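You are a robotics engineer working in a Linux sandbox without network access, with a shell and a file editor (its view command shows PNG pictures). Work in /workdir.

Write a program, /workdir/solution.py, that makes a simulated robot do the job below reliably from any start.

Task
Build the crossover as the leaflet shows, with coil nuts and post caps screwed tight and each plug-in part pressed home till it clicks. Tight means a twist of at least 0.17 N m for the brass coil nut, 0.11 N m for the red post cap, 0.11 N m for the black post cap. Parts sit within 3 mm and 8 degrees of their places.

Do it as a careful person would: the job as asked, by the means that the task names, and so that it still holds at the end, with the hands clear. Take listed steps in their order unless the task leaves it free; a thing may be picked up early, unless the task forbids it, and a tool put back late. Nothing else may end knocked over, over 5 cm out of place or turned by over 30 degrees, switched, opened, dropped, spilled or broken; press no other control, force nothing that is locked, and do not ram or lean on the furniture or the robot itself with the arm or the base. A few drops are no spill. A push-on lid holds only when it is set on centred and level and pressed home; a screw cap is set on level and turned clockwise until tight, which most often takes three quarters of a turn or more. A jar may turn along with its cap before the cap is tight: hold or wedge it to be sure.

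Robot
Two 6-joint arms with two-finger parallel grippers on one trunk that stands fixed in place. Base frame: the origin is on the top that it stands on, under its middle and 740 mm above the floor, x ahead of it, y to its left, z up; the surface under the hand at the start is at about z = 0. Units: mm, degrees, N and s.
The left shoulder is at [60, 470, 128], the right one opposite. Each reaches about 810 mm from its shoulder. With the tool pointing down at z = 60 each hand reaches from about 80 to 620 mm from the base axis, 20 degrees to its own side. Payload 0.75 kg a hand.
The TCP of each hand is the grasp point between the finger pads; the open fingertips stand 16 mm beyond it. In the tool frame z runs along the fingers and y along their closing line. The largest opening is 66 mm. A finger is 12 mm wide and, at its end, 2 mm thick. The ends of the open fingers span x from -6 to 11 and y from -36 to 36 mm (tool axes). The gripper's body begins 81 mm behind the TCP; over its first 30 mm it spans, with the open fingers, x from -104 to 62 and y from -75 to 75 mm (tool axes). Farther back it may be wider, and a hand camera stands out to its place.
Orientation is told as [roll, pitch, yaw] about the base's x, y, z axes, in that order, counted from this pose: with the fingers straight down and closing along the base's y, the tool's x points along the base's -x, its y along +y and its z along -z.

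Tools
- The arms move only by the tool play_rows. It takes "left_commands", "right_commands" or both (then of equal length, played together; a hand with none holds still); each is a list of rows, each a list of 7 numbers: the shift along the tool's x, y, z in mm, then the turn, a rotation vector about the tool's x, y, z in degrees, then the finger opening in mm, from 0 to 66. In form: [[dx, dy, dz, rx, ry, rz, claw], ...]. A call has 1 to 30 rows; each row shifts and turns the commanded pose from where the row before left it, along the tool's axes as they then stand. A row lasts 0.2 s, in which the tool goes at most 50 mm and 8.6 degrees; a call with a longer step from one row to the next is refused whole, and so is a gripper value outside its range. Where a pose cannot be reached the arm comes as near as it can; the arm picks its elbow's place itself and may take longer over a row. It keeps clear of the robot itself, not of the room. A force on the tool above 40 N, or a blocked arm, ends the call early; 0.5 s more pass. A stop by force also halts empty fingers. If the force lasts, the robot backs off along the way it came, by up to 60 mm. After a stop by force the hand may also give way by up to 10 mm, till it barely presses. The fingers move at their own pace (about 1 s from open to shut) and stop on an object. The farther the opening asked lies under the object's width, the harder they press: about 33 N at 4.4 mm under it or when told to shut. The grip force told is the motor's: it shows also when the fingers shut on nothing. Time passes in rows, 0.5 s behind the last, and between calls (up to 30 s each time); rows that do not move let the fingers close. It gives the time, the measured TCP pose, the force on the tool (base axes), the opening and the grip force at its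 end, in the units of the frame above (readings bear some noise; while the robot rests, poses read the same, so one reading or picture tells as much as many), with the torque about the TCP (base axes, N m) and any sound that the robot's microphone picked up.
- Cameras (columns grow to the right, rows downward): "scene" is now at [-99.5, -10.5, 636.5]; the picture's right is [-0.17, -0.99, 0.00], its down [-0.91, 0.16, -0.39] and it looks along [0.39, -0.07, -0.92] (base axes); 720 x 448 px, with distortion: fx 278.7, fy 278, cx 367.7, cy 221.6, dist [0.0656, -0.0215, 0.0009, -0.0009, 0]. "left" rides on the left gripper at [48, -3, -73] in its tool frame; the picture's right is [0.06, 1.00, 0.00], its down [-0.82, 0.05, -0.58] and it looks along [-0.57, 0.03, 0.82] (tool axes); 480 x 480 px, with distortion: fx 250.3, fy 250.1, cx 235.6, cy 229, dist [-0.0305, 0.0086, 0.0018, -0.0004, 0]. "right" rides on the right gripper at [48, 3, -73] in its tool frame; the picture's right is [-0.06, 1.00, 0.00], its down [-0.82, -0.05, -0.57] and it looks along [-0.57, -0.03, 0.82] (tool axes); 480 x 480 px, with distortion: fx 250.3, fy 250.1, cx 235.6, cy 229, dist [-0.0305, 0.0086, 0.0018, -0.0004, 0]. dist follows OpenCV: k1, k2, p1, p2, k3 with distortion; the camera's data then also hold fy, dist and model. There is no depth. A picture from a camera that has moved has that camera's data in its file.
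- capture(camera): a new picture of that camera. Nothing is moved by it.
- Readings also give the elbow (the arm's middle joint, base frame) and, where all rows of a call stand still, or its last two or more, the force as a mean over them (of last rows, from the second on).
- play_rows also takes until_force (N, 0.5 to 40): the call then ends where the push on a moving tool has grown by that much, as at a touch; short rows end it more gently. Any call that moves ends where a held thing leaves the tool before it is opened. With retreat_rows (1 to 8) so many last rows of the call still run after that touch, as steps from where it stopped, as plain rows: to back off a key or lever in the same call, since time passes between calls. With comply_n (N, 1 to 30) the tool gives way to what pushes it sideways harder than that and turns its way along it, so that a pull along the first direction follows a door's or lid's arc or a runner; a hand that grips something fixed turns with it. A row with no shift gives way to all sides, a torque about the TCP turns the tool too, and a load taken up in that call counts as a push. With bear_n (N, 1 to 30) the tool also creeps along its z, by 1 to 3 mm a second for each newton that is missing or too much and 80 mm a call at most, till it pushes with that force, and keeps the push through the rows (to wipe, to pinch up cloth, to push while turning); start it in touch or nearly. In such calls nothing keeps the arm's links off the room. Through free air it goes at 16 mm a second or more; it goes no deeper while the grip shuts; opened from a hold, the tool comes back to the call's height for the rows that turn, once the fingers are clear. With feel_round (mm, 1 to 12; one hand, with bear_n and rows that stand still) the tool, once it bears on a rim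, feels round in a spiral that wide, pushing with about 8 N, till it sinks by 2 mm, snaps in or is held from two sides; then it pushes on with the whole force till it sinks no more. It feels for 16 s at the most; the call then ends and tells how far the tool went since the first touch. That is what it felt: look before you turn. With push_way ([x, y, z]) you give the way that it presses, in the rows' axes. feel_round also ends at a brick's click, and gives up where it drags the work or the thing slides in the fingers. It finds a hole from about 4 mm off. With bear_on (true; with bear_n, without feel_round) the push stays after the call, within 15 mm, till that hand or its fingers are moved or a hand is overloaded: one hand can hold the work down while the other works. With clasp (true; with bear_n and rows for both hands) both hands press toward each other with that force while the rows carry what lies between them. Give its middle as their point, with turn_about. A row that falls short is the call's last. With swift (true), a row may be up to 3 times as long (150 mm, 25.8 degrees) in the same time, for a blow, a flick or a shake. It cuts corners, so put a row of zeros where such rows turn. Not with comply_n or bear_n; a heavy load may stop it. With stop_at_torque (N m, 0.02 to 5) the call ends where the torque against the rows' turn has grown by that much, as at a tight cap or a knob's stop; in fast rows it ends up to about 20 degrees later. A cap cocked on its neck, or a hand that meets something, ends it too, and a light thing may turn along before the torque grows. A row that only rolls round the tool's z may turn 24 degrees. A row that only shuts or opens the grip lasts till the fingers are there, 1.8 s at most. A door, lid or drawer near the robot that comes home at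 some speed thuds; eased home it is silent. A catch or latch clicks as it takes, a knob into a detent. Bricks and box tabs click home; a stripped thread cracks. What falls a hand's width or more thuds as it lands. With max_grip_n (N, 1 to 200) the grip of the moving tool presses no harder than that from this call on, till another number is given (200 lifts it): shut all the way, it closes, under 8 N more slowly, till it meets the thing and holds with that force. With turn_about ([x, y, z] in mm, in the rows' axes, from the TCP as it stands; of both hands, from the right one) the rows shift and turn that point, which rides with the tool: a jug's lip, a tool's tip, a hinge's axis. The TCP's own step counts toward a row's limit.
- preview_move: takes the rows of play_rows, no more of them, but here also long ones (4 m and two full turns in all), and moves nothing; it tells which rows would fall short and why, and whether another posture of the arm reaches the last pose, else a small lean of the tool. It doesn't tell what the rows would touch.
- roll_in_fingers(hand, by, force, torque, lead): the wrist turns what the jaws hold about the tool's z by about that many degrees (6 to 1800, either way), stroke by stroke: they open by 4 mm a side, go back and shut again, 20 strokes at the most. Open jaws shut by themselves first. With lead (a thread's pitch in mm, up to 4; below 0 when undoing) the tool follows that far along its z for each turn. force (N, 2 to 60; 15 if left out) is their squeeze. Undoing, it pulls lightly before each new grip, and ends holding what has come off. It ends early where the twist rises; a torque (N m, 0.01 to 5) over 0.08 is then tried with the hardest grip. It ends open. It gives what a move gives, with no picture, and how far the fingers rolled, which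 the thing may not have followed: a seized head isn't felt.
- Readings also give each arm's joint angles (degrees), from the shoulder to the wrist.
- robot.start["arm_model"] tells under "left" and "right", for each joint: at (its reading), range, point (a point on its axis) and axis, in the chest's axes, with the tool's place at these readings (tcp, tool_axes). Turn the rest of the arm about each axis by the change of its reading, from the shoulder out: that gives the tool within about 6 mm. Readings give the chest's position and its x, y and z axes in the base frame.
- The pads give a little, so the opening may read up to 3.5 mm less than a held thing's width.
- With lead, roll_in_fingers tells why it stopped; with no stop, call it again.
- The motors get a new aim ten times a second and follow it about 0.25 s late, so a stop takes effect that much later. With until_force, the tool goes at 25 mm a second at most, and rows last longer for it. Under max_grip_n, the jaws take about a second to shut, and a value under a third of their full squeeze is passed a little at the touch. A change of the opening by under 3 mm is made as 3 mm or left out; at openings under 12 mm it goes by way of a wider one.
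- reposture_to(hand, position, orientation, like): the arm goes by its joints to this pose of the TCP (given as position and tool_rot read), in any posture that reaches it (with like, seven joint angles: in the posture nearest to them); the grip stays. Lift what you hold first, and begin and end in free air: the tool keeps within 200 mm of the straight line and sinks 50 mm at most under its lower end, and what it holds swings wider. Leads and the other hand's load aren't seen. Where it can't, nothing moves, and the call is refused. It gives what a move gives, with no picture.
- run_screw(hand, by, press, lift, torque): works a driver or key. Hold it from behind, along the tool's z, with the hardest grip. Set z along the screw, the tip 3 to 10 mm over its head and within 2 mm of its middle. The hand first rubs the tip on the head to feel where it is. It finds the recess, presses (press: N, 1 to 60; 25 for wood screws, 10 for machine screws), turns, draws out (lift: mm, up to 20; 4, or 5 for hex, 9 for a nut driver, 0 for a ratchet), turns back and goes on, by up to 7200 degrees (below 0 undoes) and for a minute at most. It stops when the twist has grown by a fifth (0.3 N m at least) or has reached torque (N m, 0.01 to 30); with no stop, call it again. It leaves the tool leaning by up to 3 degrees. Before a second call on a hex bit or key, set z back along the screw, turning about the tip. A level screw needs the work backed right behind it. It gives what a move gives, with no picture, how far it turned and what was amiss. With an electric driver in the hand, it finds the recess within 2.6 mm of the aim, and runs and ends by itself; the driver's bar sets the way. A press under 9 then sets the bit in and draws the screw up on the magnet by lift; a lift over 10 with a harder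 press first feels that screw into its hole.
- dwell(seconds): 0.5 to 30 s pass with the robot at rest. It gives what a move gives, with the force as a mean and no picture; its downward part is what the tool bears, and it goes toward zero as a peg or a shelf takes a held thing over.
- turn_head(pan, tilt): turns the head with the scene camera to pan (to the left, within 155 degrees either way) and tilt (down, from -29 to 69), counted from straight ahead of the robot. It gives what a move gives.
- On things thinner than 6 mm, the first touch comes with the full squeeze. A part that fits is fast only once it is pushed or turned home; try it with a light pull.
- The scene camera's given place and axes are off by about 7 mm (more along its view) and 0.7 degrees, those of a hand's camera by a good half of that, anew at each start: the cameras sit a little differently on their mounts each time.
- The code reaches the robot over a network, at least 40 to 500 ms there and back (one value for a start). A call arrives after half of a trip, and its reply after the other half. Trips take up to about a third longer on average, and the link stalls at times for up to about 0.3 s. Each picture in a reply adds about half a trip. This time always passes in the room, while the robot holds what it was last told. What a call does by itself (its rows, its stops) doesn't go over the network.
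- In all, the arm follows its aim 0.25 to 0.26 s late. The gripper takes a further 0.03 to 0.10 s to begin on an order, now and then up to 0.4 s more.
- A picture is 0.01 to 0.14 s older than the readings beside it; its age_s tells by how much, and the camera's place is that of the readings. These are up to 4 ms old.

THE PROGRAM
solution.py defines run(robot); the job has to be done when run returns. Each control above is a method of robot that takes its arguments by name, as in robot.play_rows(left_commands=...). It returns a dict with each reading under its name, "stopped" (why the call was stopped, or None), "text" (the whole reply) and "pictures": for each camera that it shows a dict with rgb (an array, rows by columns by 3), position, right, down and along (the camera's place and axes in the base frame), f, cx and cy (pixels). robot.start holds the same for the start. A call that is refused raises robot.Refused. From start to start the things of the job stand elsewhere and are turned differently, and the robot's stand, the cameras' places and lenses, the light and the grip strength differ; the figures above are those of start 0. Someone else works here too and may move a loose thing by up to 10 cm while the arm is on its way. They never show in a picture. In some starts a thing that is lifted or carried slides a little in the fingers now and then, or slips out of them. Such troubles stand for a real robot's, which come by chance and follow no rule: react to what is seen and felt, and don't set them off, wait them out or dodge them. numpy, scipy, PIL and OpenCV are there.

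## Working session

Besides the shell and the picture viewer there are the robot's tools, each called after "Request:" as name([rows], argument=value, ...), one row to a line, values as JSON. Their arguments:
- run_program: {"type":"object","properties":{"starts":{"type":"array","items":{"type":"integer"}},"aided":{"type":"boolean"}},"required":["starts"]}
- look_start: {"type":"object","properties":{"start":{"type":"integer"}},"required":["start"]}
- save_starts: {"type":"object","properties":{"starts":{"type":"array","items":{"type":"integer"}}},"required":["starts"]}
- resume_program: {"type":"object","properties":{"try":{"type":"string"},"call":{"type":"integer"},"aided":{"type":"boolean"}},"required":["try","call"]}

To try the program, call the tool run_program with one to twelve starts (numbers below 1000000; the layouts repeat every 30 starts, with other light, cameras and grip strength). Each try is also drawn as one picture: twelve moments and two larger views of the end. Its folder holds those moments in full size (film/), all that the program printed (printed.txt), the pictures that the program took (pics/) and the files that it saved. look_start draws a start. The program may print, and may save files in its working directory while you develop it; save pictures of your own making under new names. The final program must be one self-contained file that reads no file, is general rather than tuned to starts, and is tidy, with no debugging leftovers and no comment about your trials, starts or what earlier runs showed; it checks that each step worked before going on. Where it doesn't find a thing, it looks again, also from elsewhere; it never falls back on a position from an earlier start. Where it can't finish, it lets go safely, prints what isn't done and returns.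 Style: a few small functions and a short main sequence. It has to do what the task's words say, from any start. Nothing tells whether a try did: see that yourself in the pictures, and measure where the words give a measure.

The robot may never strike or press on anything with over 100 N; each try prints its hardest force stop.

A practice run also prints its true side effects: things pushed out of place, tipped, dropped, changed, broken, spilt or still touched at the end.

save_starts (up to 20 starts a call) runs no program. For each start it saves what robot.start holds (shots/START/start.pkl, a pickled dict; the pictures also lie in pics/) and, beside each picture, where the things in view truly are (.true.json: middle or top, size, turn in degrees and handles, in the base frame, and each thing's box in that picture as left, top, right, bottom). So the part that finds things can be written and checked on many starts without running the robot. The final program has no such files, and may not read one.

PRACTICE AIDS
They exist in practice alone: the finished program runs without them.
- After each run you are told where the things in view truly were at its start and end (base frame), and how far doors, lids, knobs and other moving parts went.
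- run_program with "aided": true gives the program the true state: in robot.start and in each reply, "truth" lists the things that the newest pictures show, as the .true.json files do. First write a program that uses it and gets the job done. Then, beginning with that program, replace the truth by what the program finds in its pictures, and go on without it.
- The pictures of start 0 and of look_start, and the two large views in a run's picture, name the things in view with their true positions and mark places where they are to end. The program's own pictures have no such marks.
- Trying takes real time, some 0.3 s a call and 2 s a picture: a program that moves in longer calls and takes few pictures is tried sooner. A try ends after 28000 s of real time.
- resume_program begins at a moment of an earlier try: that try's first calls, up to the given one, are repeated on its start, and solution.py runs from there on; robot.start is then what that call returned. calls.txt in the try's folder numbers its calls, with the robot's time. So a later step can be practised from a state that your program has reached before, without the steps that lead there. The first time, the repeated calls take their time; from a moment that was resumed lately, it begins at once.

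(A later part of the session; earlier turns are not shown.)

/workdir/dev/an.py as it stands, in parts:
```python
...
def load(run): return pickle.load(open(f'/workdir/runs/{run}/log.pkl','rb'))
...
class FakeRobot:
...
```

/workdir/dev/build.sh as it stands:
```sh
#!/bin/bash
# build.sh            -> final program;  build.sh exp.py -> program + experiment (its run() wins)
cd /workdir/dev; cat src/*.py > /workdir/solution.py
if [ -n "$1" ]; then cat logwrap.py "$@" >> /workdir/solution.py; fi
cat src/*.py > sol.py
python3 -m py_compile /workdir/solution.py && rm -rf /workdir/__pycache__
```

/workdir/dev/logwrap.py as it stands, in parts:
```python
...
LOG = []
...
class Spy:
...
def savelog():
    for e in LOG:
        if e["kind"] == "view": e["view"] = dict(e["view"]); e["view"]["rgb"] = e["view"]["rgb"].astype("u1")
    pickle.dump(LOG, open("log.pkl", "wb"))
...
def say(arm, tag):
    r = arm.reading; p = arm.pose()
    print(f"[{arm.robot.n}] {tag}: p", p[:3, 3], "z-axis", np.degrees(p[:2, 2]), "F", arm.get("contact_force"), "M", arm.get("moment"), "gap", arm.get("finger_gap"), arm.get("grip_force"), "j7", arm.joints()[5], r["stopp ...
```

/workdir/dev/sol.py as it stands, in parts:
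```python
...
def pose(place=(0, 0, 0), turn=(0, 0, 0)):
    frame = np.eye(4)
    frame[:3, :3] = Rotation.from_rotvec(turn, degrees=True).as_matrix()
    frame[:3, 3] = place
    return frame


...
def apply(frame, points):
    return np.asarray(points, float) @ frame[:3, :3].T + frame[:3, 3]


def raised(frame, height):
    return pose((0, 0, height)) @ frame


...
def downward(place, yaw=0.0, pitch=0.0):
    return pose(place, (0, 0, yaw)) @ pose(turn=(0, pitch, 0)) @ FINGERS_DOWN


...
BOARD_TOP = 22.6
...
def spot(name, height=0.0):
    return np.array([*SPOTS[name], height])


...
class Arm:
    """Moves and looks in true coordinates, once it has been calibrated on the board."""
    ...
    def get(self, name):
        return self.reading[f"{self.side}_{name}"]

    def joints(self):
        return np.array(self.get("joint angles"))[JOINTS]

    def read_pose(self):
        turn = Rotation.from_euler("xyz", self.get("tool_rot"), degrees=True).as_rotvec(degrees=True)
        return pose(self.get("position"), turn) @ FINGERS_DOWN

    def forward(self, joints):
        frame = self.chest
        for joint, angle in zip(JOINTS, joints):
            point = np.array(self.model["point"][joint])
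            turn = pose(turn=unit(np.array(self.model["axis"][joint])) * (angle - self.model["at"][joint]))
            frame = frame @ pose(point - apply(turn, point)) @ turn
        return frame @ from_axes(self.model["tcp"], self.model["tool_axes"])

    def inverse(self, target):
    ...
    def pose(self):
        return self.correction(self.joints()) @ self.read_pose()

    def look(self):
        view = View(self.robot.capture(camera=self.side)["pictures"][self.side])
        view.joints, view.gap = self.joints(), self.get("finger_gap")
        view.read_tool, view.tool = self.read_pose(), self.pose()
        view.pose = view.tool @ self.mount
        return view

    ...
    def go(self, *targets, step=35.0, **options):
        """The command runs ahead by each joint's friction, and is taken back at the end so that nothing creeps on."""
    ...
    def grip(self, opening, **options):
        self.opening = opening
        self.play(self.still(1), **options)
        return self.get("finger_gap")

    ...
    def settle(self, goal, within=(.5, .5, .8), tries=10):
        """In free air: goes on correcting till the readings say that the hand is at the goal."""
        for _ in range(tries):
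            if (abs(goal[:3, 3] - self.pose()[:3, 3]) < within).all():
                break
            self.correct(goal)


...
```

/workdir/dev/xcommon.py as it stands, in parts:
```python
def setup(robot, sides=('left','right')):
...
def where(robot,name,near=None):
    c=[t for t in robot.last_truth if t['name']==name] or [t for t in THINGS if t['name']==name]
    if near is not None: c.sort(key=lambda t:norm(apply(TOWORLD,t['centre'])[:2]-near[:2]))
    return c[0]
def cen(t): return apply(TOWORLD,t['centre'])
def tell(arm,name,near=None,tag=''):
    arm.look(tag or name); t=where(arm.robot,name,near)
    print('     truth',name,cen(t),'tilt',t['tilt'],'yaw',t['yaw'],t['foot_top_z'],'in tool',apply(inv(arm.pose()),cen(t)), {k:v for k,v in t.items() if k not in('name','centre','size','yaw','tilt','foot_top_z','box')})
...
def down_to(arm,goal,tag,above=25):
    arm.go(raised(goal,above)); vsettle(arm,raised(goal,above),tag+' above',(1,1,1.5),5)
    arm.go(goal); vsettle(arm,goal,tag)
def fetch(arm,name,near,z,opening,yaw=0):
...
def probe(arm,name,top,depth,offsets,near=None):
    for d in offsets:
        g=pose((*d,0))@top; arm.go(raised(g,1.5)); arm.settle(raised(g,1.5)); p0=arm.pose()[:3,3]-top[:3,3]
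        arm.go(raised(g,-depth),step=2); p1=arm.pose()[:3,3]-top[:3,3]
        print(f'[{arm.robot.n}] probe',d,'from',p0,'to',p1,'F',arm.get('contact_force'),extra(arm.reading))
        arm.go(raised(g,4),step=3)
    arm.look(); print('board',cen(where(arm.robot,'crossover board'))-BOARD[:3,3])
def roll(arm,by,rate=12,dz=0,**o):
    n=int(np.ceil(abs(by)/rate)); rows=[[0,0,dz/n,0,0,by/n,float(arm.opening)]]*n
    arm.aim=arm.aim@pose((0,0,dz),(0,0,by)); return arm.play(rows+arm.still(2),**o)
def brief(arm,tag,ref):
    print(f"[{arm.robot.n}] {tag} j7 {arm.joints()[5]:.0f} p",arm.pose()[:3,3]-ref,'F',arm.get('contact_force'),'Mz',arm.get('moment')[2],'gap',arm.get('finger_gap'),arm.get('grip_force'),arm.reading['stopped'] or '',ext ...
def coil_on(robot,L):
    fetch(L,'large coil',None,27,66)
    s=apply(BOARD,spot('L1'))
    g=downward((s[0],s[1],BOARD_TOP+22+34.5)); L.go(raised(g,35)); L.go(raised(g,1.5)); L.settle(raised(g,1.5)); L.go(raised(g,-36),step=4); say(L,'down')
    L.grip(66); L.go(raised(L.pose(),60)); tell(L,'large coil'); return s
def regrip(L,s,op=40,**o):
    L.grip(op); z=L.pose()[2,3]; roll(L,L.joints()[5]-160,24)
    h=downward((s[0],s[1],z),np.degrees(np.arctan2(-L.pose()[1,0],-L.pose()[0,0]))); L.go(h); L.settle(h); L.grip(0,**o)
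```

```bash
cd /workdir/dev; cat >> xcommon.py <<'E'
ARMS=[]
_init=Arm.__init__
def init_logged(self,*a): _init(self,*a); ARMS.append(self)
Arm.__init__=init_logged
def mark(tag):
    LOG.append(dict(kind='mark',tag=tag,n=ARMS[0].robot.n,arms=[{k:(v.copy() if hasattr(v,'copy') else v) for k,v in a.__dict__.items() if k not in('robot','reading')} for a in ARMS[:2]],world=(BOARD,TOWORLD,THINGS),
        readings=[{k:v for k,v in a.reading.items() if k not in('pictures','truth')} for a in ARMS[:2]])); print('MARK',tag,ARMS[0].robot.n)
def restore(robot,run,tag):
    global BOARD,TOWORLD,THINGS
    m=[e for e in pickle.load(open(f'/workdir/runs/{run}/log.pkl','rb')) if e['kind']=='mark' and e['tag']==tag][0]
    BOARD,TOWORLD,THINGS=m['world']; robot.n=m['n']; robot.last_truth=robot.last_truth or THINGS
    for d,r in zip(m['arms'],m['readings']):
        a=Arm.__new__(Arm); a.__dict__.update(d); a.robot=robot; a.reading=r; ARMS.append(a)
    return ARMS
E
cat > e5.py <<'E'
def run(robot):
  robot=Spy(robot)
  try:
    L,R=setup(robot); mark('setup'); s=coil_on(robot,L)
    fetch(L,'brass coil nut',s+(0,300,0),23.5,45)
    g=downward((s[0],s[1],BOARD_TOP+18.5+34.5)); L.go(raised(g,35)); L.go(raised(g,10)); L.settle(raised(g,10)); tell(L,'brass coil nut',s)
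    L.go(raised(g,1.5)); L.settle(raised(g,1.5)); L.go(raised(g,-6),step=2); ref=g[:3,3]; brief(L,'on',ref)
    total=0
    for stroke in range(5):
        by=L.joints()[5]+160; total+=by
        r=roll(L,by,16,by/240,stop_at_torque=.12); brief(L,'roll %d'%total,ref)
        regrip(L,s); brief(L,'regrip',ref)
    hit=0; mark('last')
    for k in range(60):
        by=3 if hit else 10; total+=by
        r=roll(L,by,3); brief(L,'roll %d'%total,ref)
        if L.get('moment')[2]>.12 or hit:
            hit+=1
            if hit%3==1: L.look(); print('   board',where(robot,'crossover board')['yaw'],'nut',where(robot,'brass coil nut',s)['yaw'],where(robot,'brass coil nut',s)['foot_top_z'],'coil',where(robot,'large coil')['yaw'])
        if hit>20 or L.joints()[5]<-160: break
  finally: savelog()
E
./build.sh xcommon.py e5.py
```

```text
(no output)
```

Request:
run_program(starts=[3], aided=true)

```text
start 3: the program ran to its end; ended at 238 s after 141 calls; force stops 0; side effects: xo nut0 is still touched; picture: runs/020_start3/film.png
truly, at the start (base frame, mm): large coil middle [324.0, 270.0, 18.0], turned -96.0 degrees; small coil middle [316.0, 183.0, 15.0], turned -96.0 degrees; brass coil nut middle [253.0, 275.0, 12.0], turned -96.0 degrees; brass coil nut middle [245.0, 196.0, 12.0], turned -96.0 degrees; blue plug-in capacitor middle [302.0, -316.0, 37.0], turned -87.0 degrees; red capacitor middle [178.0, -322.0, 32.0], turned -87.0 degrees; yellow capacitor middle [240.0, -319.0, 27.0], turned -87.0 degrees; white resistor middle [298.0, -236.0, 25.0], turned -87.0 degrees; green resistor middle [174.0, -242.0, 24.0], turned -87.0 degrees; orange fuse middle [236.0, -239.0, 27.0], turned -87.0 degrees; red post cap middle [185.0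, 202.0, 15.0], turned -96.0 degrees; black post cap middle [193.0, 281.0, 15.0], turned -96.0 degrees; crossover board middle [240.0, -25.0, 29.0], turned -90.0 degrees; blue parts tray middle [261.0, 234.0, 7.0], turned -96.0 degrees; crossover leaflet middle [509.0, -77.0, 133.0], turned -91.0 degrees; grey parts tray middle [238.0, -279.0, 10.0], turned -87.0 degrees
truly, at the end (base frame, mm): large coil middle [275.0, 63.0, 35.0], turned -96.0 degrees; small coil middle [316.0, 183.0, 15.0], turned -96.0 degrees; brass coil nut middle [276.0, 63.0, 55.0], turned -126.0 degrees; brass coil nut middle [245.0, 196.0, 12.0], turned -96.0 degrees; blue plug-in capacitor middle [302.0, -316.0, 37.0], turned -87.0 degrees; red capacitor middle [178.0, -322.0, 32.0], turned -87.0 degrees; yellow capacitor middle [240.0, -319.0, 27.0], turned -87.0 degrees; white resistor middle [298.0, -236.0, 25.0], turned -87.0 degrees; green resistor middle [174.0, -242.0, 24.0], turned -87.0 degrees; orange fuse middle [236.0, -239.0, 27.0], turned -87.0 degrees; red post cap middle [185.0, 202.0, 15.0], turned -96.0 degrees; black post cap middle [193.0, 281.0, 15.0], turned -96.0 degrees; crossover board middle [240.0, -25.0, 29.0], turned -90.0 degrees; grey parts tray middle [238.0, -279.0, 10.0], turned -87.0 degrees; blue parts tray middle [261.0, 234.0, 7.0], turned -96.0 degrees; crossover leaflet middle [509.0, -77.0, 133.0], turned -91.0 degrees
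Mz 0.06 gap 23.0 32.8  
[114] roll 1558 j7 100 p [-1.4  -0.39 -6.44] F [-2.4, 0.8, 0.1] Mz 0.05 gap 23.0 32.9  
[115] roll 1568 j7 90 p [-1.49 -0.28 -6.54] F [-0.9, -0.1, -0.3] Mz 0.05 gap 23.0 33.1  
[116] roll 1578 j7 81 p [-1.58 -0.08 -6.54] F [-0.8, 1.9, 1.0] Mz 0.04 gap 23.0 32.9  
[117] roll 1588 j7 70 p [-1.76  0.49 -6.7 ] F [-0.1, -0.3, -0.8] Mz -0.01 gap 23.0 33.0  
[118] roll 1598 j7 60 p [-1.8   0.66 -6.69] F [-1.2, 0.3, -1.2] Mz 0.02 gap 23.0 33.3  
[119] roll 1608 j7 51 p [-1.77  0.72 -6.72] F [-3.4, 3.7, 0.3] Mz 0.08 gap 23.0 33.5  
[120] roll 1618 j7 40 p [-1.65  0.91 -6.71] F [-1.0, 1.5, 0.2] Mz 0.04 gap 23.0 33.0  
[121] roll 1628 j7 31 p [-1.58  0.95 -6.77] F [-2.5, 4.6, 0.1] Mz 0.06 gap 23.0 32.8  
[122] roll 1638 j7 20 p [-1.46  1.05 -6.85] F [-2.5, 3.6, 0.1] Mz 0.05 gap 23.0 32.9  
[123] roll 1648 j7 10 p [-1.21  1.16 -6.83] F [-2.9, 3.0, 0.2] Mz 0.04 gap 23.0 33.3  
[124] roll 1658 j7 0 p [-1.    1.25 -6.82] F [-2.4, 2.5, 0.6] Mz 0.04 gap 23.0 33.5  
[125] roll 1668 j7 -10 p [-0.8   1.53 -6.69] F [-1.6, 2.5, 0.0] Mz 0.04 gap 23.0 32.8  
[126] roll 1678 j7 -20 p [-0.61  1.57 -6.84] F [-1.1, 4.1, 0.5] Mz 0.02 gap 23.0 33.0  
[127] roll 1688 j7 -30 p [-0.41  1.56 -6.83] F [-2.6, 3.6, 0.1] Mz 0.02 gap 23.0 32.4  
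[128] roll 1698 j7 -40 p [-0.12  1.34 -6.82] F [-0.9, -0.2, 0.3] Mz 0.0 gap 23.0 33.4  
[129] roll 1708 j7 -50 p [ 0.08  1.33 -6.8 ] F [-0.5, 0.8, 1.5] Mz -0.03 gap 23.0 33.7  
[130] roll 1718 j7 -60 p [ 0.18  1.23 -6.9 ] F [-1.4, 2.9, -0.3] Mz 0.05 gap 23.0 32.7  
[131] roll 1728 j7 -70 p [ 0.37  1.12 -6.89] F [-1.1, 2.2, -0.6] Mz 0.06 gap 23.0 33.1  
[132] roll 1738 j7 -80 p [ 0.25  0.92 -6.8 ] F [-0.6, 0.2, 1.3] Mz 0.03 gap 23.0 33.4  
[133] roll 1748 j7 -90 p [ 0.35  0.82 -6.8 ] F [1.6, -1.7, 0.8] Mz -0.01 gap 23.0 33.4  
[134] roll 1758 j7 -100 p [ 0.45  0.71 -6.9 ] F [1.2, -1.1, 0.4] Mz 0.03 gap 23.0 33.3  
[135] roll 1768 j7 -110 p [ 0.44  0.51 -6.91] F [1.0, 0.3, -0.5] Mz 0.07 gap 23.0 33.4  
[136] roll 1778 j7 -120 p [ 0.27  0.29 -7.02] F [1.4, 0.0, -0.4] Mz 0.03 gap 23.0 33.1  
[137] roll 1788 j7 -130 p [ 0.31  0.12 -7.03] F [-0.4, -2.3, 0.2] Mz 0.01 gap 23.0 33.4  
[138] roll 1798 j7 -140 p [ 0.2  -0.07 -7.04] F [-0.7, -0.7, 0.4] Mz 0.03 gap 23.0 32.6  
[139] roll 1808 j7 -150 p [ 0.12 -0.21 -7.09] F [-0.2, -2.2, -0.8] Mz 0.07 gap 23.0 33.2  
[140] roll 1818 j7 -160 p [-0.08 -0.3  -7.21] F [-1.3, -1.6, 0.4] Mz 0.09 gap 22.6 33.2  
[141] roll 1828 j7 -170 p [-0.34 -0.41 -7.23] F [1.7, -3.7, 0.4] Mz 0.02 gap 22.6 33.4
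```

```bash
cd /workdir; head -c -2900 $(ls -d runs/* | tail -1)/printed.txt | grep -v settle | tail -n +8
```

```text
[60] gripped: p [243.43 266.83  23.88] z-axis [ 0.03 -0.16] F [0.0, -0.8, -0.5] M [0.0, -0.03, 0.0] gap 23.8 33.2 j7 44.1 None 
     truth brass coil nut [241.2  268.26 102.  ] tilt 1 yaw -96.0 [95.0, 108.0] in tool [ 1.28  0.33 11.65] {}
     truth brass coil nut [265.2   55.26  72.  ] tilt 0 yaw -105.0 [66.0, 79.0] in tool [ 1.22 -0.43 13.17] {}
[76] on j7 62 p [ 0.66  0.61 -2.29] F [0.8, -0.9, 2.3] Mz 0.0 gap 23.0 33.2  
[77] roll 221 j7 -159 p [-1.52  1.37 -3.05] F [-1.0, 3.6, 4.4] Mz 0.08 gap 23.0 33.3  
[81] regrip j7 159 p [-0.37 -0.09 -2.22] F [1.4, -2.4, -0.3] Mz 0.05 gap 23.0 32.6  
[82] roll 540 j7 -160 p [-0.25  0.37 -3.26] F [0.6, -0.7, 0.5] Mz 0.0 gap 23.0 33.1  
[86] regrip j7 159 p [-0.63  0.44 -3.12] F [-0.8, 1.2, -0.2] Mz 0.01 gap 23.8 32.9  
[87] roll 860 j7 -160 p [-0.53  0.43 -3.81] F [0.3, 0.8, -0.6] Mz 0.01 gap 23.8 33.0  
[92] regrip j7 159 p [-0.57 -0.46 -4.05] F [0.5, -1.2, 0.7] Mz 0.02 gap 23.8 33.0  
[93] roll 1179 j7 -160 p [-0.16 -0.19 -4.61] F [0.0, 1.7, 1.2] Mz 0.04 gap 23.8 32.4  
[100] regrip j7 159 p [-0.7   0.17 -4.5 ] F [-1.4, 1.9, -0.1] Mz 0.01 gap 23.8 33.3  
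[101] roll 1498 j7 -160 p [-0.47  0.12 -5.32] F [-2.2, 1.3, 0.5] Mz 0.02 gap 23.8 33.3  
[108] regrip j7 160 p [-0.57 -0.17 -6.44] F [0.2, -1.5, 0.1] Mz -0.07 gap 23.4 33.1  
MARK last 108
[109] roll 1508 j7 150
```

```bash
cd /workdir/dev; cat > e6.py <<'E'
def run(robot):
  robot=Spy(robot)
  try:
    L,R=restore(robot,'020_start3','last'); s=apply(BOARD,spot('L1')); ref=np.array([s[0],s[1],BOARD_TOP+53]); total=1498
    by=300; total+=by; r=roll(L,by,16,by/240,stop_at_torque=.12); brief(L,'roll %d'%total,ref)
    regrip(L,s); brief(L,'regrip',ref)
    hit=0
    for k in range(60):
        by=3 if hit else 10; total+=by
        r=roll(L,by,3); brief(L,'roll %d'%total,ref)
        if L.get('moment')[2]>.12 or hit:
            hit+=1
            if hit%3==1: L.look(); print('   board',where(robot,'crossover board')['yaw'],'nut',where(robot,'brass coil nut',s)['yaw'],where(robot,'brass coil nut',s)['foot_top_z'],'coil',where(robot,'large coil')['yaw'])
        if hit>14 or L.joints()[5]<-160: break
  finally: savelog()
E
./build.sh xcommon.py e6.py
```

```text
(no output)
```

Request:
resume_program(try="020_start3", call=108, aided=true)

```text
start 3: the program ran to its end; ended at 251 s after 39 calls; force stops 0; side effects: xo nut0 is still touched; picture: runs/021_start3/film.png
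truly, at the start (base frame, mm): large coil middle [324.0, 270.0, 18.0], turned -96.0 degrees; small coil middle [316.0, 183.0, 15.0], turned -96.0 degrees; brass coil nut middle [253.0, 275.0, 12.0], turned -96.0 degrees; brass coil nut middle [245.0, 196.0, 12.0], turned -96.0 degrees; blue plug-in capacitor middle [302.0, -316.0, 37.0], turned -87.0 degrees; red capacitor middle [178.0, -322.0, 32.0], turned -87.0 degrees; yellow capacitor middle [240.0, -319.0, 27.0], turned -87.0 degrees; white resistor middle [298.0, -236.0, 25.0], turned -87.0 degrees; green resistor middle [174.0, -242.0, 24.0], turned -87.0 degrees; orange fuse middle [236.0, -239.0, 27.0], turned -87.0 degrees; red post cap middle [185.0, 202.0, 15.0], turned -96.0 degrees; black post cap middle [193.0, 281.0, 15.0], turned -96.0 degrees; crossover board middle [240.0, -25.0, 29.0], turned -90.0 degrees; blue parts tray middle [261.0, 234.0, 7.0], turned -96.0 degrees; crossover leaflet middle [509.0, -77.0, 133.0], turned -91.0 degrees; grey parts tray middle [238.0, -279.0, 10.0], turned -87.0 degrees
truly, at the end (base frame, mm): large coil middle [275.0, 63.0, 35.0], turned -96.0 degrees; small coil middle [316.0, 183.0, 15.0], turned -96.0 degrees; brass coil nut middle [276.0, 63.0, 55.0], turned -65.0 degrees; brass coil nut middle [245.0, 196.0, 12.0], turned -96.0 degrees; blue plug-in capacitor middle [302.0, -316.0, 37.0], turned -87.0 degrees; red capacitor middle [178.0, -322.0, 32.0], turned -87.0 degrees; yellow capacitor middle [240.0, -319.0, 27.0], turned -87.0 degrees; white resistor middle [298.0, -236.0, 25.0], turned -87.0 degrees; green resistor middle [174.0, -242.0, 24.0], turned -87.0 degrees; orange fuse middle [236.0, -239.0, 27.0], turned -87.0 degrees; red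 post cap middle [185.0, 202.0, 15.0], turned -96.0 degrees; black post cap middle [193.0, 281.0, 15.0], turned -96.0 degrees; crossover board middle [240.0, -25.0, 29.0], turned -90.0 degrees; grey parts tray middle [238.0, -279.0, 10.0], turned -87.0 degrees; blue parts tray middle [261.0, 234.0, 7.0], turned -96.0 degrees; crossover leaflet middle [509.0, -77.0, 133.0], turned -91.0 degrees
] Mz 0.06 gap 23.8 32.8  
[120] roll 1858 j7 100 p [-1.61 -0.19 -6.85] F [-0.7, -1.0, 2.6] Mz 0.06 gap 23.8 33.0  
[121] roll 1868 j7 90 p [-1.7  -0.08 -6.85] F [-2.4, 2.7, -0.6] Mz 0.08 gap 23.8 32.5  
[122] roll 1878 j7 80 p [-1.7   0.02 -6.84] F [-2.4, 2.4, 0.3] Mz 0.07 gap 23.8 33.3  
[123] roll 1888 j7 70 p [-1.79  0.32 -6.74] F [-1.3, 1.7, 4.3] Mz 0.06 gap 23.8 33.0  
[124] roll 1898 j7 60 p [-1.78  0.52 -6.73] F [-1.8, 2.7, 0.9] Mz 0.1 gap 23.8 32.8  
[125] roll 1908 j7 50 p [-1.76  0.62 -6.73] F [-2.4, 2.3, 0.7] Mz 0.06 gap 23.8 32.9  
[126] roll 1918 j7 40 p [-1.64  0.82 -6.81] F [-1.4, 1.7, -0.4] Mz 0.06 gap 23.8 33.1  
[127] roll 1928 j7 30 p [-1.35  0.86 -7.05] F [-2.3, 3.0, 2.0] Mz 0.08 gap 23.8 33.1  
[128] roll 1938 j7 20 p [-1.24  1.05 -7.04] F [-0.6, 1.0, 5.4] Mz 0.03 gap 23.8 33.0  
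[129] roll 1948 j7 10 p [-1.18  1.12 -7.13] F [-1.2, 2.3, 5.0] Mz 0.03 gap 23.8 32.9  
[130] roll 1958 j7 -0 p [-1.07  1.22 -7.12] F [-1.8, 2.6, 1.5] Mz 0.07 gap 23.8 33.3  
[131] roll 1968 j7 -10 p [-0.87  1.21 -7.21] F [-2.2, 3.3, -0.8] Mz 0.0 gap 23.8 33.6  
[132] roll 1978 j7 -20 p [-0.55  1.39 -7.28] F [-0.2, 1.7, 6.1] Mz 0.02 gap 23.8 32.9  
[133] roll 1988 j7 -30 p [-0.45  1.39 -7.27] F [-0.8, 1.9, -0.3] Mz 0.09 gap 23.8 33.1  
[134] roll 1998 j7 -40 p [-0.27  1.42 -7.32] F [-2.4, 2.0, 0.3] Mz 0.05 gap 23.8 33.1  
[135] roll 2008 j7 -50 p [-0.08  1.31 -7.31] F [-1.0, 1.5, 0.6] Mz 0.04 gap 23.8 33.1  
[136] roll 2018 j7 -60 p [-0.03  1.14 -7.42] F [-0.9, 2.9, 0.6] Mz 0.06 gap 23.8 33.1  
[137] roll 2028 j7 -70 p [ 0.    1.   -7.42] F [-1.6, 2.0, -1.4] Mz 0.04 gap 23.8 32.7  
[138] roll 2038 j7 -80 p [ 0.2   0.89 -7.41] F [0.1, -0.7, -1.0] Mz 0.03 gap 23.8 33.3  
[139] roll 2048 j7 -90 p [ 0.18  0.69 -7.41] F [-0.3, -0.5, -0.2] Mz 0.0 gap 23.8 33.3  
[140] roll 2058 j7 -100 p [ 0.33  0.62 -7.51] F [0.1, 0.2, -0.5] Mz 0.04 gap 23.8 33.2  
[141] roll 2068 j7 -110 p [ 0.32  0.41 -7.42] F [-0.6, -0.1, -0.5] Mz 0.03 gap 23.8 33.5  
[142] roll 2078 j7 -120 p [ 0.31  0.31 -7.42] F [-0.3, -0.1, -0.6] Mz 0.03 gap 23.8 33.4  
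[143] roll 2088 j7 -130 p [ 0.24  0.08 -7.43] F [-0.7, 1.0, -0.5] Mz 0.03 gap 23.8 32.5  
[144] roll 2098 j7 -140 p [ 0.28  0.01 -7.43] F [-0.8, 0.1, 0.6] Mz 0.05 gap 23.8 33.0  
[145] roll 2108 j7 -150 p [ 0.   -0.12 -7.4 ] F [-1.1, -0.5, 0.1] Mz 0.07 gap 23.8 33.4  
[146] roll 2118 j7 -160 p [-0.1  -0.21 -7.41] F [0.1, 0.8, 0.4] Mz 0.07 gap 23.8 32.3  
[147] roll 2128 j7 -170 p [-0.21 -0.31 -7.42] F [-0.1, -0.1, 0.2] Mz 0.01 gap 23.8 32.8
```

```bash
cd /workdir/dev; sed -i 's/^    by=300; total+=by; r=roll(L,by,16,by\/240,stop_at_torque=.12); brief(L,.roll %d.%total,ref)$/    for by in (300,300):\n      total+=by; r=roll(L,by,16,by\/360,stop_at_torque=.12); brief(L,"roll %d"%total,ref)/; s/^    regrip(L,s); brief(L,.regrip.,ref)$/      regrip(L,s); brief(L,"regrip",ref)/' e6.py; cat e6.py | head -12; ./build.sh xcommon.py e6.py
```

```text
def run(robot):
  robot=Spy(robot)
  try:
    L,R=restore(robot,'020_start3','last'); s=apply(BOARD,spot('L1')); ref=np.array([s[0],s[1],BOARD_TOP+53]); total=1498
    for by in (300,300):
      total+=by; r=roll(L,by,16,by/360,stop_at_torque=.12); brief(L,"roll %d"%total,ref)
      regrip(L,s); brief(L,"regrip",ref)
    hit=0
    for k in range(60):
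        by=3 if hit else 10; total+=by
        r=roll(L,by,3); brief(L,'roll %d'%total,ref)
        if L.get('moment')[2]>.12 or hit:
```

Request:
resume_program(try="020_start3", call=108, aided=true)

```text
start 3: the program ran to its end; ended at 233 s after 36 calls; force stops 0; side effects: xo nut0 is still touched; picture: runs/022_start3/film.png
truly, at the start (base frame, mm): large coil middle [324.0, 270.0, 18.0], turned -96.0 degrees; small coil middle [316.0, 183.0, 15.0], turned -96.0 degrees; brass coil nut middle [253.0, 275.0, 12.0], turned -96.0 degrees; brass coil nut middle [245.0, 196.0, 12.0], turned -96.0 degrees; blue plug-in capacitor middle [302.0, -316.0, 37.0], turned -87.0 degrees; red capacitor middle [178.0, -322.0, 32.0], turned -87.0 degrees; yellow capacitor middle [240.0, -319.0, 27.0], turned -87.0 degrees; white resistor middle [298.0, -236.0, 25.0], turned -87.0 degrees; green resistor middle [174.0, -242.0, 24.0], turned -87.0 degrees; orange fuse middle [236.0, -239.0, 27.0], turned -87.0 degrees; red post cap middle [185.0, 202.0, 15.0], turned -96.0 degrees; black post cap middle [193.0, 281.0, 15.0], turned -96.0 degrees; crossover board middle [240.0, -25.0, 29.0], turned -90.0 degrees; blue parts tray middle [261.0, 234.0, 7.0], turned -96.0 degrees; crossover leaflet middle [509.0, -77.0, 133.0], turned -91.0 degrees; grey parts tray middle [238.0, -279.0, 10.0], turned -87.0 degrees
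truly, at the end (base frame, mm): large coil middle [275.0, 63.0, 35.0], turned -96.0 degrees; small coil middle [316.0, 183.0, 15.0], turned -96.0 degrees; brass coil nut middle [276.0, 63.0, 54.0], turned -126.0 degrees; brass coil nut middle [245.0, 196.0, 12.0], turned -96.0 degrees; blue plug-in capacitor middle [302.0, -316.0, 37.0], turned -87.0 degrees; red capacitor middle [178.0, -322.0, 32.0], turned -87.0 degrees; yellow capacitor middle [240.0, -319.0, 27.0], turned -87.0 degrees; white resistor middle [298.0, -236.0, 25.0], turned -87.0 degrees; green resistor middle [174.0, -242.0, 24.0], turned -87.0 degrees; orange fuse middle [236.0, -239.0, 27.0], turned -87.0 degrees; red post cap middle [185.0, 202.0, 15.0], turned -96.0 degrees; black post cap middle [193.0, 281.0, 15.0], turned -96.0 degrees; crossover board middle [240.0, -25.0, 29.0], turned -90.0 degrees; grey parts tray middle [238.0, -279.0, 10.0], turned -87.0 degrees; blue parts tray middle [261.0, 234.0, 7.0], turned -96.0 degrees; crossover leaflet middle [509.0, -77.0, 133.0], turned -91.0 degrees
[109] roll 1798 j7 -140 p [ 0.34 -0.11 -6.93] F [-0.2, -1.1, -0.2] Mz 0.05 gap 23.0 32.6  
[113] regrip j7 159 p [-0.62  0.35 -6.62] F [-0.7, 2.2, 1.0] Mz -0.01 gap 23.8 33.0  
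[114] roll 2098 j7 -140 p [-0.58  0.41 -7.32] F [0.5, -1.8, 0.5] Mz 0.04 gap 23.8 32.1  
[118] regrip j7 160 p [-0.49 -0.03 -6.99] F [1.7, -3.2, 0.0] Mz 0.03 gap 23.4 33.1  
[119] roll 2108 j7 150 p [-0.63 -0.1  -6.94] F [0.6, -1.2, 0.1] Mz 0.07 gap 23.4 33.1  
[120] roll 2118 j7 140 p [-0.84 -0.19 -6.96] F [0.6, -0.5, -0.4] Mz 0.04 gap 23.4 33.3  
[121] roll 2128 j7 130 p [-0.92 -0.08 -7.06] F [-0.1, -1.2, 0.2] Mz 0.08 gap 23.4 32.9  
[122] roll 2138 j7 120 p [-1.02 -0.08 -7.06] F [0.3, -1.7, -0.1] Mz 0.04 gap 23.4 32.4  
[123] roll 2148 j7 110 p [-1.01 -0.07 -7.26] F [-0.5, -2.0, 0.2] Mz 0.09 gap 23.4 33.1  
[124] roll 2158 j7 100 p [-1.1   0.04 -7.37] F [-1.2, -0.8, -0.6] Mz 0.04 gap 23.4 33.1  
[125] roll 2168 j7 90 p [-1.19  0.15 -7.37] F [-0.7, 0.4, 0.2] Mz 0.14 gap 23.4 32.9  
   board -90.0 nut -106.0 [48.0, 61.0] coil -96.0
[127] roll 2171 j7 87 p [-1.19  0.15 -7.37] F [-1.4, -0.1, -2.7] Mz 0.19 gap 23.4 32.7  
[128] roll 2174 j7 85 p [-1.19  0.15 -7.37] F [-0.2, -0.9, 0.0] Mz 0.16 gap 23.4 33.3  
[129] roll 2177 j7 82 p [-1.19  0.25 -7.37] F [-0.6, -0.3, 0.2] Mz 0.23 gap 23.4 33.1  
   board -90.0 nut -115.0 [48.0, 61.0] coil -96.0
[131] roll 2180 j7 79 p [-1.19  0.25 -7.37] F [-1.0, -0.5, 0.1] Mz 0.25 gap 23.4 33.4  
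[132] roll 2183 j7 76 p [-1.28  0.25 -7.37] F [-0.7, -0.4, 0.3] Mz 0.31 gap 23.4 33.3  
[133] roll 2186 j7 73 p [-1.28  0.25 -7.37] F [-1.6, 0.6, 0.1] Mz 0.39 gap 23.4 33.3  
   board -90.0 nut -123.0 [48.0, 61.0] coil -96.0
[135] roll 2189 j7 71 p [-1.38  0.26 -7.38] F [-0.9, 0.9, 0.6] Mz 0.4 gap 23.4 32.9  
[136] roll 2192 j7 68 p [-1.98 -0.05 -7.37] F [-2.3, 1.3, -1.0] Mz 0.39 gap 23.8 32.7  
[137] roll 2195 j7 64 p [-2.78  0.19 -7.22] F [-2.2, 2.2, -0.1] Mz 0.33 gap 23.8 33.0  
   board -90.0 nut -126.0 [48.0, 61.0] coil -96.0
[139] roll 2198 j7 60 p [-3.45  0.63 -7.25] F [-4.2, 4.1, 0.5] Mz 0.14 gap 23.4 33.0  
[140] roll 2201 j7 58 p [-3.92  0.81 -7.21] F [-4.1, 2.1, 3.1] Mz 0.17 gap 23.0 33.2  
[141] roll 2204 j7 55 p [-4.59  1.15 -7.35] F [-4.1, 3.2, 3.3] Mz 0.19 gap 22.6 32.8  
   board -90.0 nut -126.0 [48.0, 61.0] coil -96.0
[143] roll 2207 j7 52 p [-5.08  1.38 -7.37] F [-6.4, 5.7, 0.8] Mz 0.2 gap 22.6 32.9  
[144] roll 2210 j7 49 p [-5.39  1.3  -7.3 ] F [-5.9, 4.5, 0.7] Mz 0.29 gap 22.6 33.2
```

```bash
cd /workdir/dev
grep MARK ../runs/020_start3/printed.txt
cat > e6.py <<'E'
def run(robot):
  robot=Spy(robot)
  try:
    L,R=restore(robot,'020_start3','setup')
    for name,sp,z in (('red capacitor','C2',42),('green resistor','R2',39)):
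        t=where(robot,name); c=cen(t); R.opening=36
        g=downward((c[0],c[1],z),t['yaw']+180); R.go(raised(g,70)); down_to(R,g,name,30); tell(R,name)
        R.grip(0); say(R,'gripped')
        for k in range(4): R.go(raised(g,5*k+5),step=2); brief(R,'pull',g[:3,3])
        R.go(raised(g,70)); tell(R,name); tell(R,'grey parts tray')
        s=apply(BOARD,spot(sp)); h=downward((s[0],s[1],BOARD_TOP+z-7),90); R.go(raised(h,50)); R.go(raised(h,10)); R.settle(raised(h,10)); tell(R,name)
        if sp=='C2': probe(R,name,h,5,[(0,0),(1,0),(1.7,0),(2.4,0),(-1,0),(-1.7,0),(0,1),(0,2),(0,-1),(0,-2)])
        R.go(raised(h,1.5)); R.settle(raised(h,1.5))
        for d in range(4,44,3):
            R.go(raised(h,-d),step=2); brief(R,'press %d'%d,h[:3,3])
            if 'click' in R.reading['text']: break
        tell(R,name); R.go(downward((s[0],s[1],R.pose()[2,3]),90)); R.grip(36); R.go(raised(h,50)); tell(R,name)
  finally: savelog()
E
./build.sh xcommon.py e6.py
```

```text
MARK setup 29
MARK last 108
```

Request:
resume_program(try="020_start3", call=29, aided=true)

```text
start 3: the program ran to its end; ended at 311 s after 155 calls; force stops 3, the hardest at 42 N; side effects: none; picture: runs/023_start3/film.png
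truly, at the start (base frame, mm): large coil middle [324.0, 270.0, 18.0], turned -96.0 degrees; small coil middle [316.0, 183.0, 15.0], turned -96.0 degrees; brass coil nut middle [253.0, 275.0, 12.0], turned -96.0 degrees; brass coil nut middle [245.0, 196.0, 12.0], turned -96.0 degrees; blue plug-in capacitor middle [302.0, -316.0, 37.0], turned -87.0 degrees; red capacitor middle [178.0, -322.0, 32.0], turned -87.0 degrees; yellow capacitor middle [240.0, -319.0, 27.0], turned -87.0 degrees; white resistor middle [298.0, -236.0, 25.0], turned -87.0 degrees; green resistor middle [174.0, -242.0, 24.0], turned -87.0 degrees; orange fuse middle [236.0, -239.0, 27.0], turned -87.0 degrees; red post cap middle [185.0, 202.0, 15.0], turned -96.0 degrees; black post cap middle [193.0, 281.0, 15.0], turned -96.0 degrees; crossover board middle [240.0, -25.0, 29.0], turned -90.0 degrees; blue parts tray middle [261.0, 234.0, 7.0], turned -96.0 degrees; crossover leaflet middle [509.0, -77.0, 133.0], turned -91.0 degrees; grey parts tray middle [238.0, -279.0, 10.0], turned -87.0 degrees
truly, at the end (base frame, mm): large coil middle [324.0, 270.0, 18.0], turned -96.0 degrees; small coil middle [316.0, 183.0, 15.0], turned -96.0 degrees; brass coil nut middle [253.0, 275.0, 12.0], turned -96.0 degrees; brass coil nut middle [245.0, 196.0, 12.0], turned -96.0 degrees; red capacitor middle [292.0, -54.0, 35.0], turned -90.0 degrees; yellow capacitor middle [240.0, -319.0, 27.0], turned -87.0 degrees; green resistor middle [188.0, -54.0, 28.0], turned -90.0 degrees; orange fuse middle [236.0, -239.0, 27.0], turned -87.0 degrees; red post cap middle [185.0, 202.0, 15.0], turned -96.0 degrees; black post cap middle [193.0, 281.0, 15.0], turned -96.0 degrees; crossover board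 middle [240.0, -25.0, 29.0], turned -90.0 degrees; blue parts tray middle [261.0, 234.0, 7.0], turned -96.0 degrees; red grille cloth middle [336.0, 457.0, 21.0], its own corners [[353.0, 546.0, 1.0], [417.0, 449.0, 1.0], [237.0, 403.0, 1.0], [268.0, 451.0, 37.0]], 23% lying open; grey parts tray middle [238.0, -279.0, 10.0], turned -87.0 degrees; crossover leaflet middle [509.0, -77.0, 133.0], turned -91.0 degrees
7 -4.54] F [-1.1, -1.8, 0.3] Mz 0.02 gap 14.8 33.0  stops so far: 1, the hardest at 42 N
[168] press 10 j7 -11 p [-0.23  0.18 -6.55] F [-0.8, -2.8, 1.9] Mz -0.02 gap 14.8 32.8  stops so far: 1, the hardest at 42 N
[169] press 13 j7 -10 p [-0.16  0.3  -6.93] F [-1.0, -2.8, 4.6] Mz 0.0 gap 14.8 32.3  stops so far: 1, the hardest at 42 N
[170] press 16 j7 -11 p [-0.03  0.23 -7.51] F [-1.8, -6.0, 7.5] Mz 0.02 gap 14.8 32.9  stops so far: 1, the hardest at 42 N
[171] press 19 j7 -11 p [-0.01  0.34 -8.79] F [-2.1, -6.9, 11.5] Mz -0.05 gap 14.8 33.3  stops so far: 1, the hardest at 42 N
[172] press 22 j7 -11 p [ -0.2   -0.11 -12.9 ] F [-1.3, -6.5, 5.3] Mz 0.0 gap 14.8 33.0  heard: snap | stops so far: 1, the hardest at 42 N
[173] press 25 j7 -11 p [ -0.16   0.04 -12.97] F [-2.8, -7.8, 11.6] Mz -0.01 gap 14.8 33.1  stops so far: 1, the hardest at 42 N
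[174] press 28 j7 -11 p [ -0.22   0.02 -13.03] F [-4.5, -11.4, 16.9] Mz -0.05 gap 14.8 33.1  stops so far: 1, the hardest at 42 N
[175] press 31 j7 -11 p [ -0.18   0.03 -13.01] F [-5.6, -14.3, 19.7] Mz -0.03 gap 14.8 33.1  stops so far: 1, the hardest at 42 N
[176] press 34 j7 -11 p [ -0.25   0.2  -13.25] F [-6.2, -17.8, 24.2] Mz 0.01 gap 14.8 32.8  stops so far: 1, the hardest at 42 N
[177] press 37 j7 -11 p [ -0.19   0.7  -13.43] F [-8.4, -18.8, 29.2] Mz -0.06 gap 14.8 33.3  stops so far: 1, the hardest at 42 N
[178] press 40 j7 -11 p [ -0.18   0.83 -13.71] F [-1.4, -2.7, 2.3] Mz 0.04 gap 14.8 32.7 stopped in row 17 (right hand): the force on the tool passed its limit at 40 N (the readings are from after the stop); the commanded pose is now the measured one stops so far: 2, the hardest at 42 N | stopped in row 17 (right hand): the force on the tool passed its limit at 40 N (the readings are from after the stop); the commanded pose is now the measured one
[179] press 43 j7 -11 p [ -0.38   0.98 -13.99] F [-0.8, -2.5, 1.3] Mz -0.02 gap 14.8 32.8 stopped in row 17 (right hand): the force on the tool passed its limit at 40 N (the readings are from after the stop); the commanded pose is now the measured one stops so far: 3, the hardest at 42 N | stopped in row 17 (right hand): the force on the tool passed its limit at 40 N (the readings are from after the stop); the commanded pose is now the measured one
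     truth green resistor [178.2  -61.74  27.  ] tilt 0 yaw -90.0 [10.0, 45.0] in tool [ 0.41 -0.26 13.6 ] {}
     truth green resistor [178.2  -61.74  28.  ] tilt 1 yaw -90.0 [10.0, 45.0] in tool [-2.13 -0.25 73.82] {}
```

```bash
cd /workdir; head -c -2900 $(ls -d runs/* | tail -1)/printed.txt
```

```text
   settle red capacitor above [-0.2  0.6 -0.2] rot [-0.2  -0.09  0.07]
   settle red capacitor [ 0.   0.8 -0.1] [-0.5  0.3  0. ] [-0.4 -0.2 -0.3] rot [0.02 0.16 0.18]
     truth red capacitor [ 168.2  -329.74   32.  ] tilt 0 yaw -87.0 [7.0, 57.0] in tool [ 0.19  0.38 10.27] {}
[36] gripped: p [ 168.45 -329.45   42.37] z-axis [0.06 0.17] F [1.0, 0.4, 0.1] M [0.02, 0.03, 0.01] gap 14.8 32.8 j7 -36.1 None 
[37] pull j7 -36 p [0.82 0.86 5.61] F [-0.1, -0.5, 0.0] Mz -0.02 gap 14.8 32.5  
[38] pull j7 -36 p [ 0.83  0.88 10.91] F [0.1, 0.7, -1.4] Mz -0.01 gap 14.8 33.0  
[39] pull j7 -36 p [ 0.93  1.   16.69] F [-0.5, -0.3, -0.7] Mz -0.02 gap 14.8 32.5  
[40] pull j7 -36 p [ 0.76  0.32 20.44] F [0.9, 0.1, -1.1] Mz 0.03 gap 14.8 32.9  
     truth red capacitor [ 168.2  -329.74  104.  ] tilt 1 yaw -87.0 [79.0, 129.0] in tool [-0.14  0.59 10.45] {}
     truth grey parts tray [ 228.2  -286.74   10.  ] tilt 0 yaw -87.0 [0.0, 19.0] in tool [-38.75 -60.66 105.54] {}
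     truth red capacitor [283.2  -63.74  57.  ] tilt 0 yaw -90.0 [32.0, 83.0] in tool [ 0.55 -0.66 10.06] {}
[57] probe (0, 0) from [-0.09 -0.31  1.46] to [-0.22  0.05 -2.58] F [-1.4, -2.9, -1.1] 
[62] probe (1, 0) from [0.66 0.07 1.48] to [-0.17  0.1  -3.6 ] F [-1.9, -1.9, 0.7] 
[67] probe (1.7, 0) from [ 1.96 -0.28  0.79] to [ 0.05  0.14 -3.01] F [-1.0, 2.5, 2.2] 
[70] probe (2.4, 0) from [ 2.56 -0.3   1.17] to [ 2.96 -0.31 -0.8 ] F [1.2, 1.2, 0.8] 
[76] probe (-1, 0) from [-1.37 -0.01  1.8 ] to [-1.3  -0.19 -0.98] F [-2.0, -2.2, -0.9] 
[86] probe (-1.7, 0) from [-1.58  0.1   1.7 ] to [-0.05 -0.68 -2.32] F [-0.8, -1.6, -0.3] 
[91] probe (0, 1) from [0.33 0.58 1.58] to [-0.03  0.6  -2.78] F [-0.8, -0.9, 2.4] 
[95] probe (0, 2) from [0.3  1.84 0.88] to [-0.2   0.89 -3.02] F [-1.1, -2.2, 2.9] 
[102] probe (0, -1) from [ 0.39 -1.47  2.27] to [-0.13 -1.47 -0.81] F [-0.1, -2.2, 0.2] 
[110] probe (0, -2) from [ 0.17 -2.13  1.59] to [ 0.05 -2.47 -0.78] F [-1.5, -1.2, 1.7] 
board [0.  0.  6.4]
[122] press 4 j7 -22 p [-0.34 -0.09 -3.75] F [-0.2, -1.6, 2.9] Mz 0.04 gap 14.8 32.9  
[123] press 7 j7 -22 p [-0.35  0.73 -6.19] F [-0.6, -3.0, -1.2] Mz 0.01 gap 14.8 32.7  
[124] press 10 j7 -22 p [-0.22  0.64 -7.1 ] F [-1.0, -2.1, 4.2] Mz 0.02 gap 14.8 32.8  
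[125] press 13 j7 -22 p [-0.11  0.6  -7.39] F [-1.1, -1.9, 8.1] Mz 0.02 gap 14.8 32.8  
[126] press 16 j7 -22 p [-0.01  0.51 -8.27] F [-3.0, -5.2, 11.2] Mz 0.02 gap 14.8 32.3  
[127] press 19 j7 -22 p [ -0.1    0.48 -12.77] F [-3.3, -4.1, 8.7] Mz 0.03 gap 14.8 32.7  heard: snap
[128] press 22 j7 -22 p [ -0.14   0.48 -12.86] F [-3.7, -5.8, 14.6] Mz 0.01 gap 14.8 32.5  
[129] press 25 j7 -22 p [ -0.13   0.47 -12.83] F [-5.2, -6.9, 17.7] Mz -0.05 gap 14.8 32.5  
[130] press 28 j7 -22 p [ -0.09   0.42 -12.89] F [-6.2, -11.8, 17.5] Mz 0.0 gap 14.8 32.6  
[131] press 31 j7 -22 p [ -0.13   0.5  -12.87] F [-7.0, -11.8, 22.5] Mz -0.06 gap 14.8 32.9  
[132] press 34 j7 -22 p [ -0.01   0.64 -12.93] F [-10.6, -15.9, 20.3] Mz -0.02 gap 14.8 32.8  
[133] press 37 j7 -22 p [ -0.05   1.   -13.72] F [0.1, -0.2, -3.3] Mz -0.03 gap 14.8 32.6 stopped in row 14 (right hand): the force on the tool passed its limit at 42 N (the readings are from after the stop); the commanded pose is now the measured one stops so far: 1, the hardest at 42 N | stopped in row 14 (right hand): the force on the tool passed its limit at 42 N (the readings are from after the stop); the commanded pose is now the measured one
[134] press 40 j7 -22 p [  0.06   1.28 -14.2 ] F [-9.6, -13.6, 29.8] Mz -0.03 gap 14.8 33.0  stops so far: 1, the hardest at 42 N
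[135] press 43 j7 -22 p [  0.03   1.78 -15.64] F [-11.5, -18.4, 26.1] Mz -0.05 gap 14.8 33.1  stops so far: 1, the hardest at 42 N
     truth red capacitor [282.2  -61.74  35.  ] tilt 0 yaw -90.0 [10.0, 60.0] in tool [0.97 0.13 6.94] {}
     truth red capacitor [282.2  -61.74  35.  ] tilt 1 yaw -90.0 [10.0, 61.0] in tool [-2.72  0.3  68.87] {}
   settle green resistor above [-1.1  0.8 -1.4] [-0.6  0.4  0. ] rot [ 0.01 -0.14  0.09]
   settle green resistor [0.1 1.2 0.1] [-0.7 -1.2 -1.2] [-0.  -0.2 -0.3] rot [-0.03  0.09 -0.01]
     truth green resistor [ 164.2  -249.74   24.  ] tilt 0 yaw -87.0 [7.0, 42.0] in tool [ 0.18  0.02 15.35] {}
[148] gripped: p [ 164.32 -249.44   39.44] z-axis [0.05 0.08] F [-0.9, -1.0, -0.3] M [-0.01, 0.02, 0.02] gap 14.8 33.0 j7 -23.6 None stops so far: 1, the hardest at 42 N
[149] pull j7 -24 p [0.4  0.58 4.98] F [1.0, -1.1, -0.6] Mz -0.01 gap 14.8 33.3  stops so far: 1, the hardest at 42 N
[150] pull j7 -24 p [ 0.23  0.89 10.69] F [-1.1, -1.0, -0.6] Mz -0.03 gap 14.8 33.5  stops so far: 1, the hardest at 42 N
[151] pull j7 -24 p [ 0.51  1.6  16.29] F [-0.4, 0.2, -0.7] Mz -0.02 gap 14.8 33.3  stops so far: 1, the hardest at 42 N
[152] pull j7 -24 p [ 0.57  1.09 20.18] F [0.8, 1.1, 0.7] Mz 0.0 gap 14.8 33.0  stops so far: 1, the hardest at 42 N
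     truth green resistor [ 164.2  -248.74   94.  ] tilt 0 yaw -87.0 [77.0, 111.0] in tool [-0.2
```

```bash
cd /workdir/dev
cat > j2.py <<'E'
from sol import *; from an import *
np.set_printoptions(precision=3, suppress=True, linewidth=200)
a=Arm(FakeRobot(3),'right'); D=[]
for e in load('023_start3'):
    if e.get('side')!='right' or 'aim' not in e or e['reply']['stopped']: continue
    a.reading=r=e['reply']; q=a.inverse(a.read_pose()); qc=a.inverse(e['aim'])
    P=a.forward(q); J=np.stack([np.r_[(a.forward(q+.01*k)[:3,3]-P[:3,3])/1000,Rotation.from_matrix(a.forward(q+.01*k)[:3,:3]@P[:3,:3].T).as_rotvec()]/np.radians(.01) for k in np.eye(6)],1)
    D.append(np.r_[e['n'],q-qc,J.T@np.r_[r['right_contact_force'],r['right_moment']]])
    if 'heard' in r['text']: print([k for k in r if not k.startswith(('left','right'))],r.get('heard'))
D=np.array(D)
for lo,hi in((110,132),(160,177)):
    m=(D[:,0]>=lo)&(D[:,0]<=hi)
    for j in range(6):
        A=np.c_[D[m,1+j],np.ones(m.sum())]; x=np.linalg.lstsq(A,D[m,7+j],rcond=None)[0]; print(j,'Nm/deg',x,'range',np.ptp(D[m,1+j]).round(2),'res %.2f'%(A@x-D[m,7+j]).std())
E
python3 j2.py; grep -n "MARK\|Error" ../runs/023_start3/printed.txt
```

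```text
['stopped', 'text', 'clock', 'chest position', 'chest axes', 'heard'] snap
['stopped', 'text', 'clock', 'chest position', 'chest axes', 'heard', 'stops so far'] snap
0 Nm/deg [-0.173  0.035] range 0.23 res 0.26
1 Nm/deg [ 3.988 -1.051] range 2.69 res 0.99
2 Nm/deg [2.379 0.516] range 0.6 res 0.70
3 Nm/deg [0.365 0.102] range 0.44 res 0.10
4 Nm/deg [ 2.337 -1.178] range 1.71 res 0.40
5 Nm/deg [-0.02   0.002] range 0.5 res 0.03
0 Nm/deg [2.549 0.176] range 0.09 res 0.27
1 Nm/deg [ 3.101 -0.555] range 3.39 res 0.67
2 Nm/deg [1.394 0.384] range 0.46 res 0.38
3 Nm/deg [0.228 0.136] range 0.25 res 0.15
4 Nm/deg [ 2.92  -0.717] range 1.43 res 0.51
5 Nm/deg [-0.052  0.01 ] range 0.37 res 0.03
```

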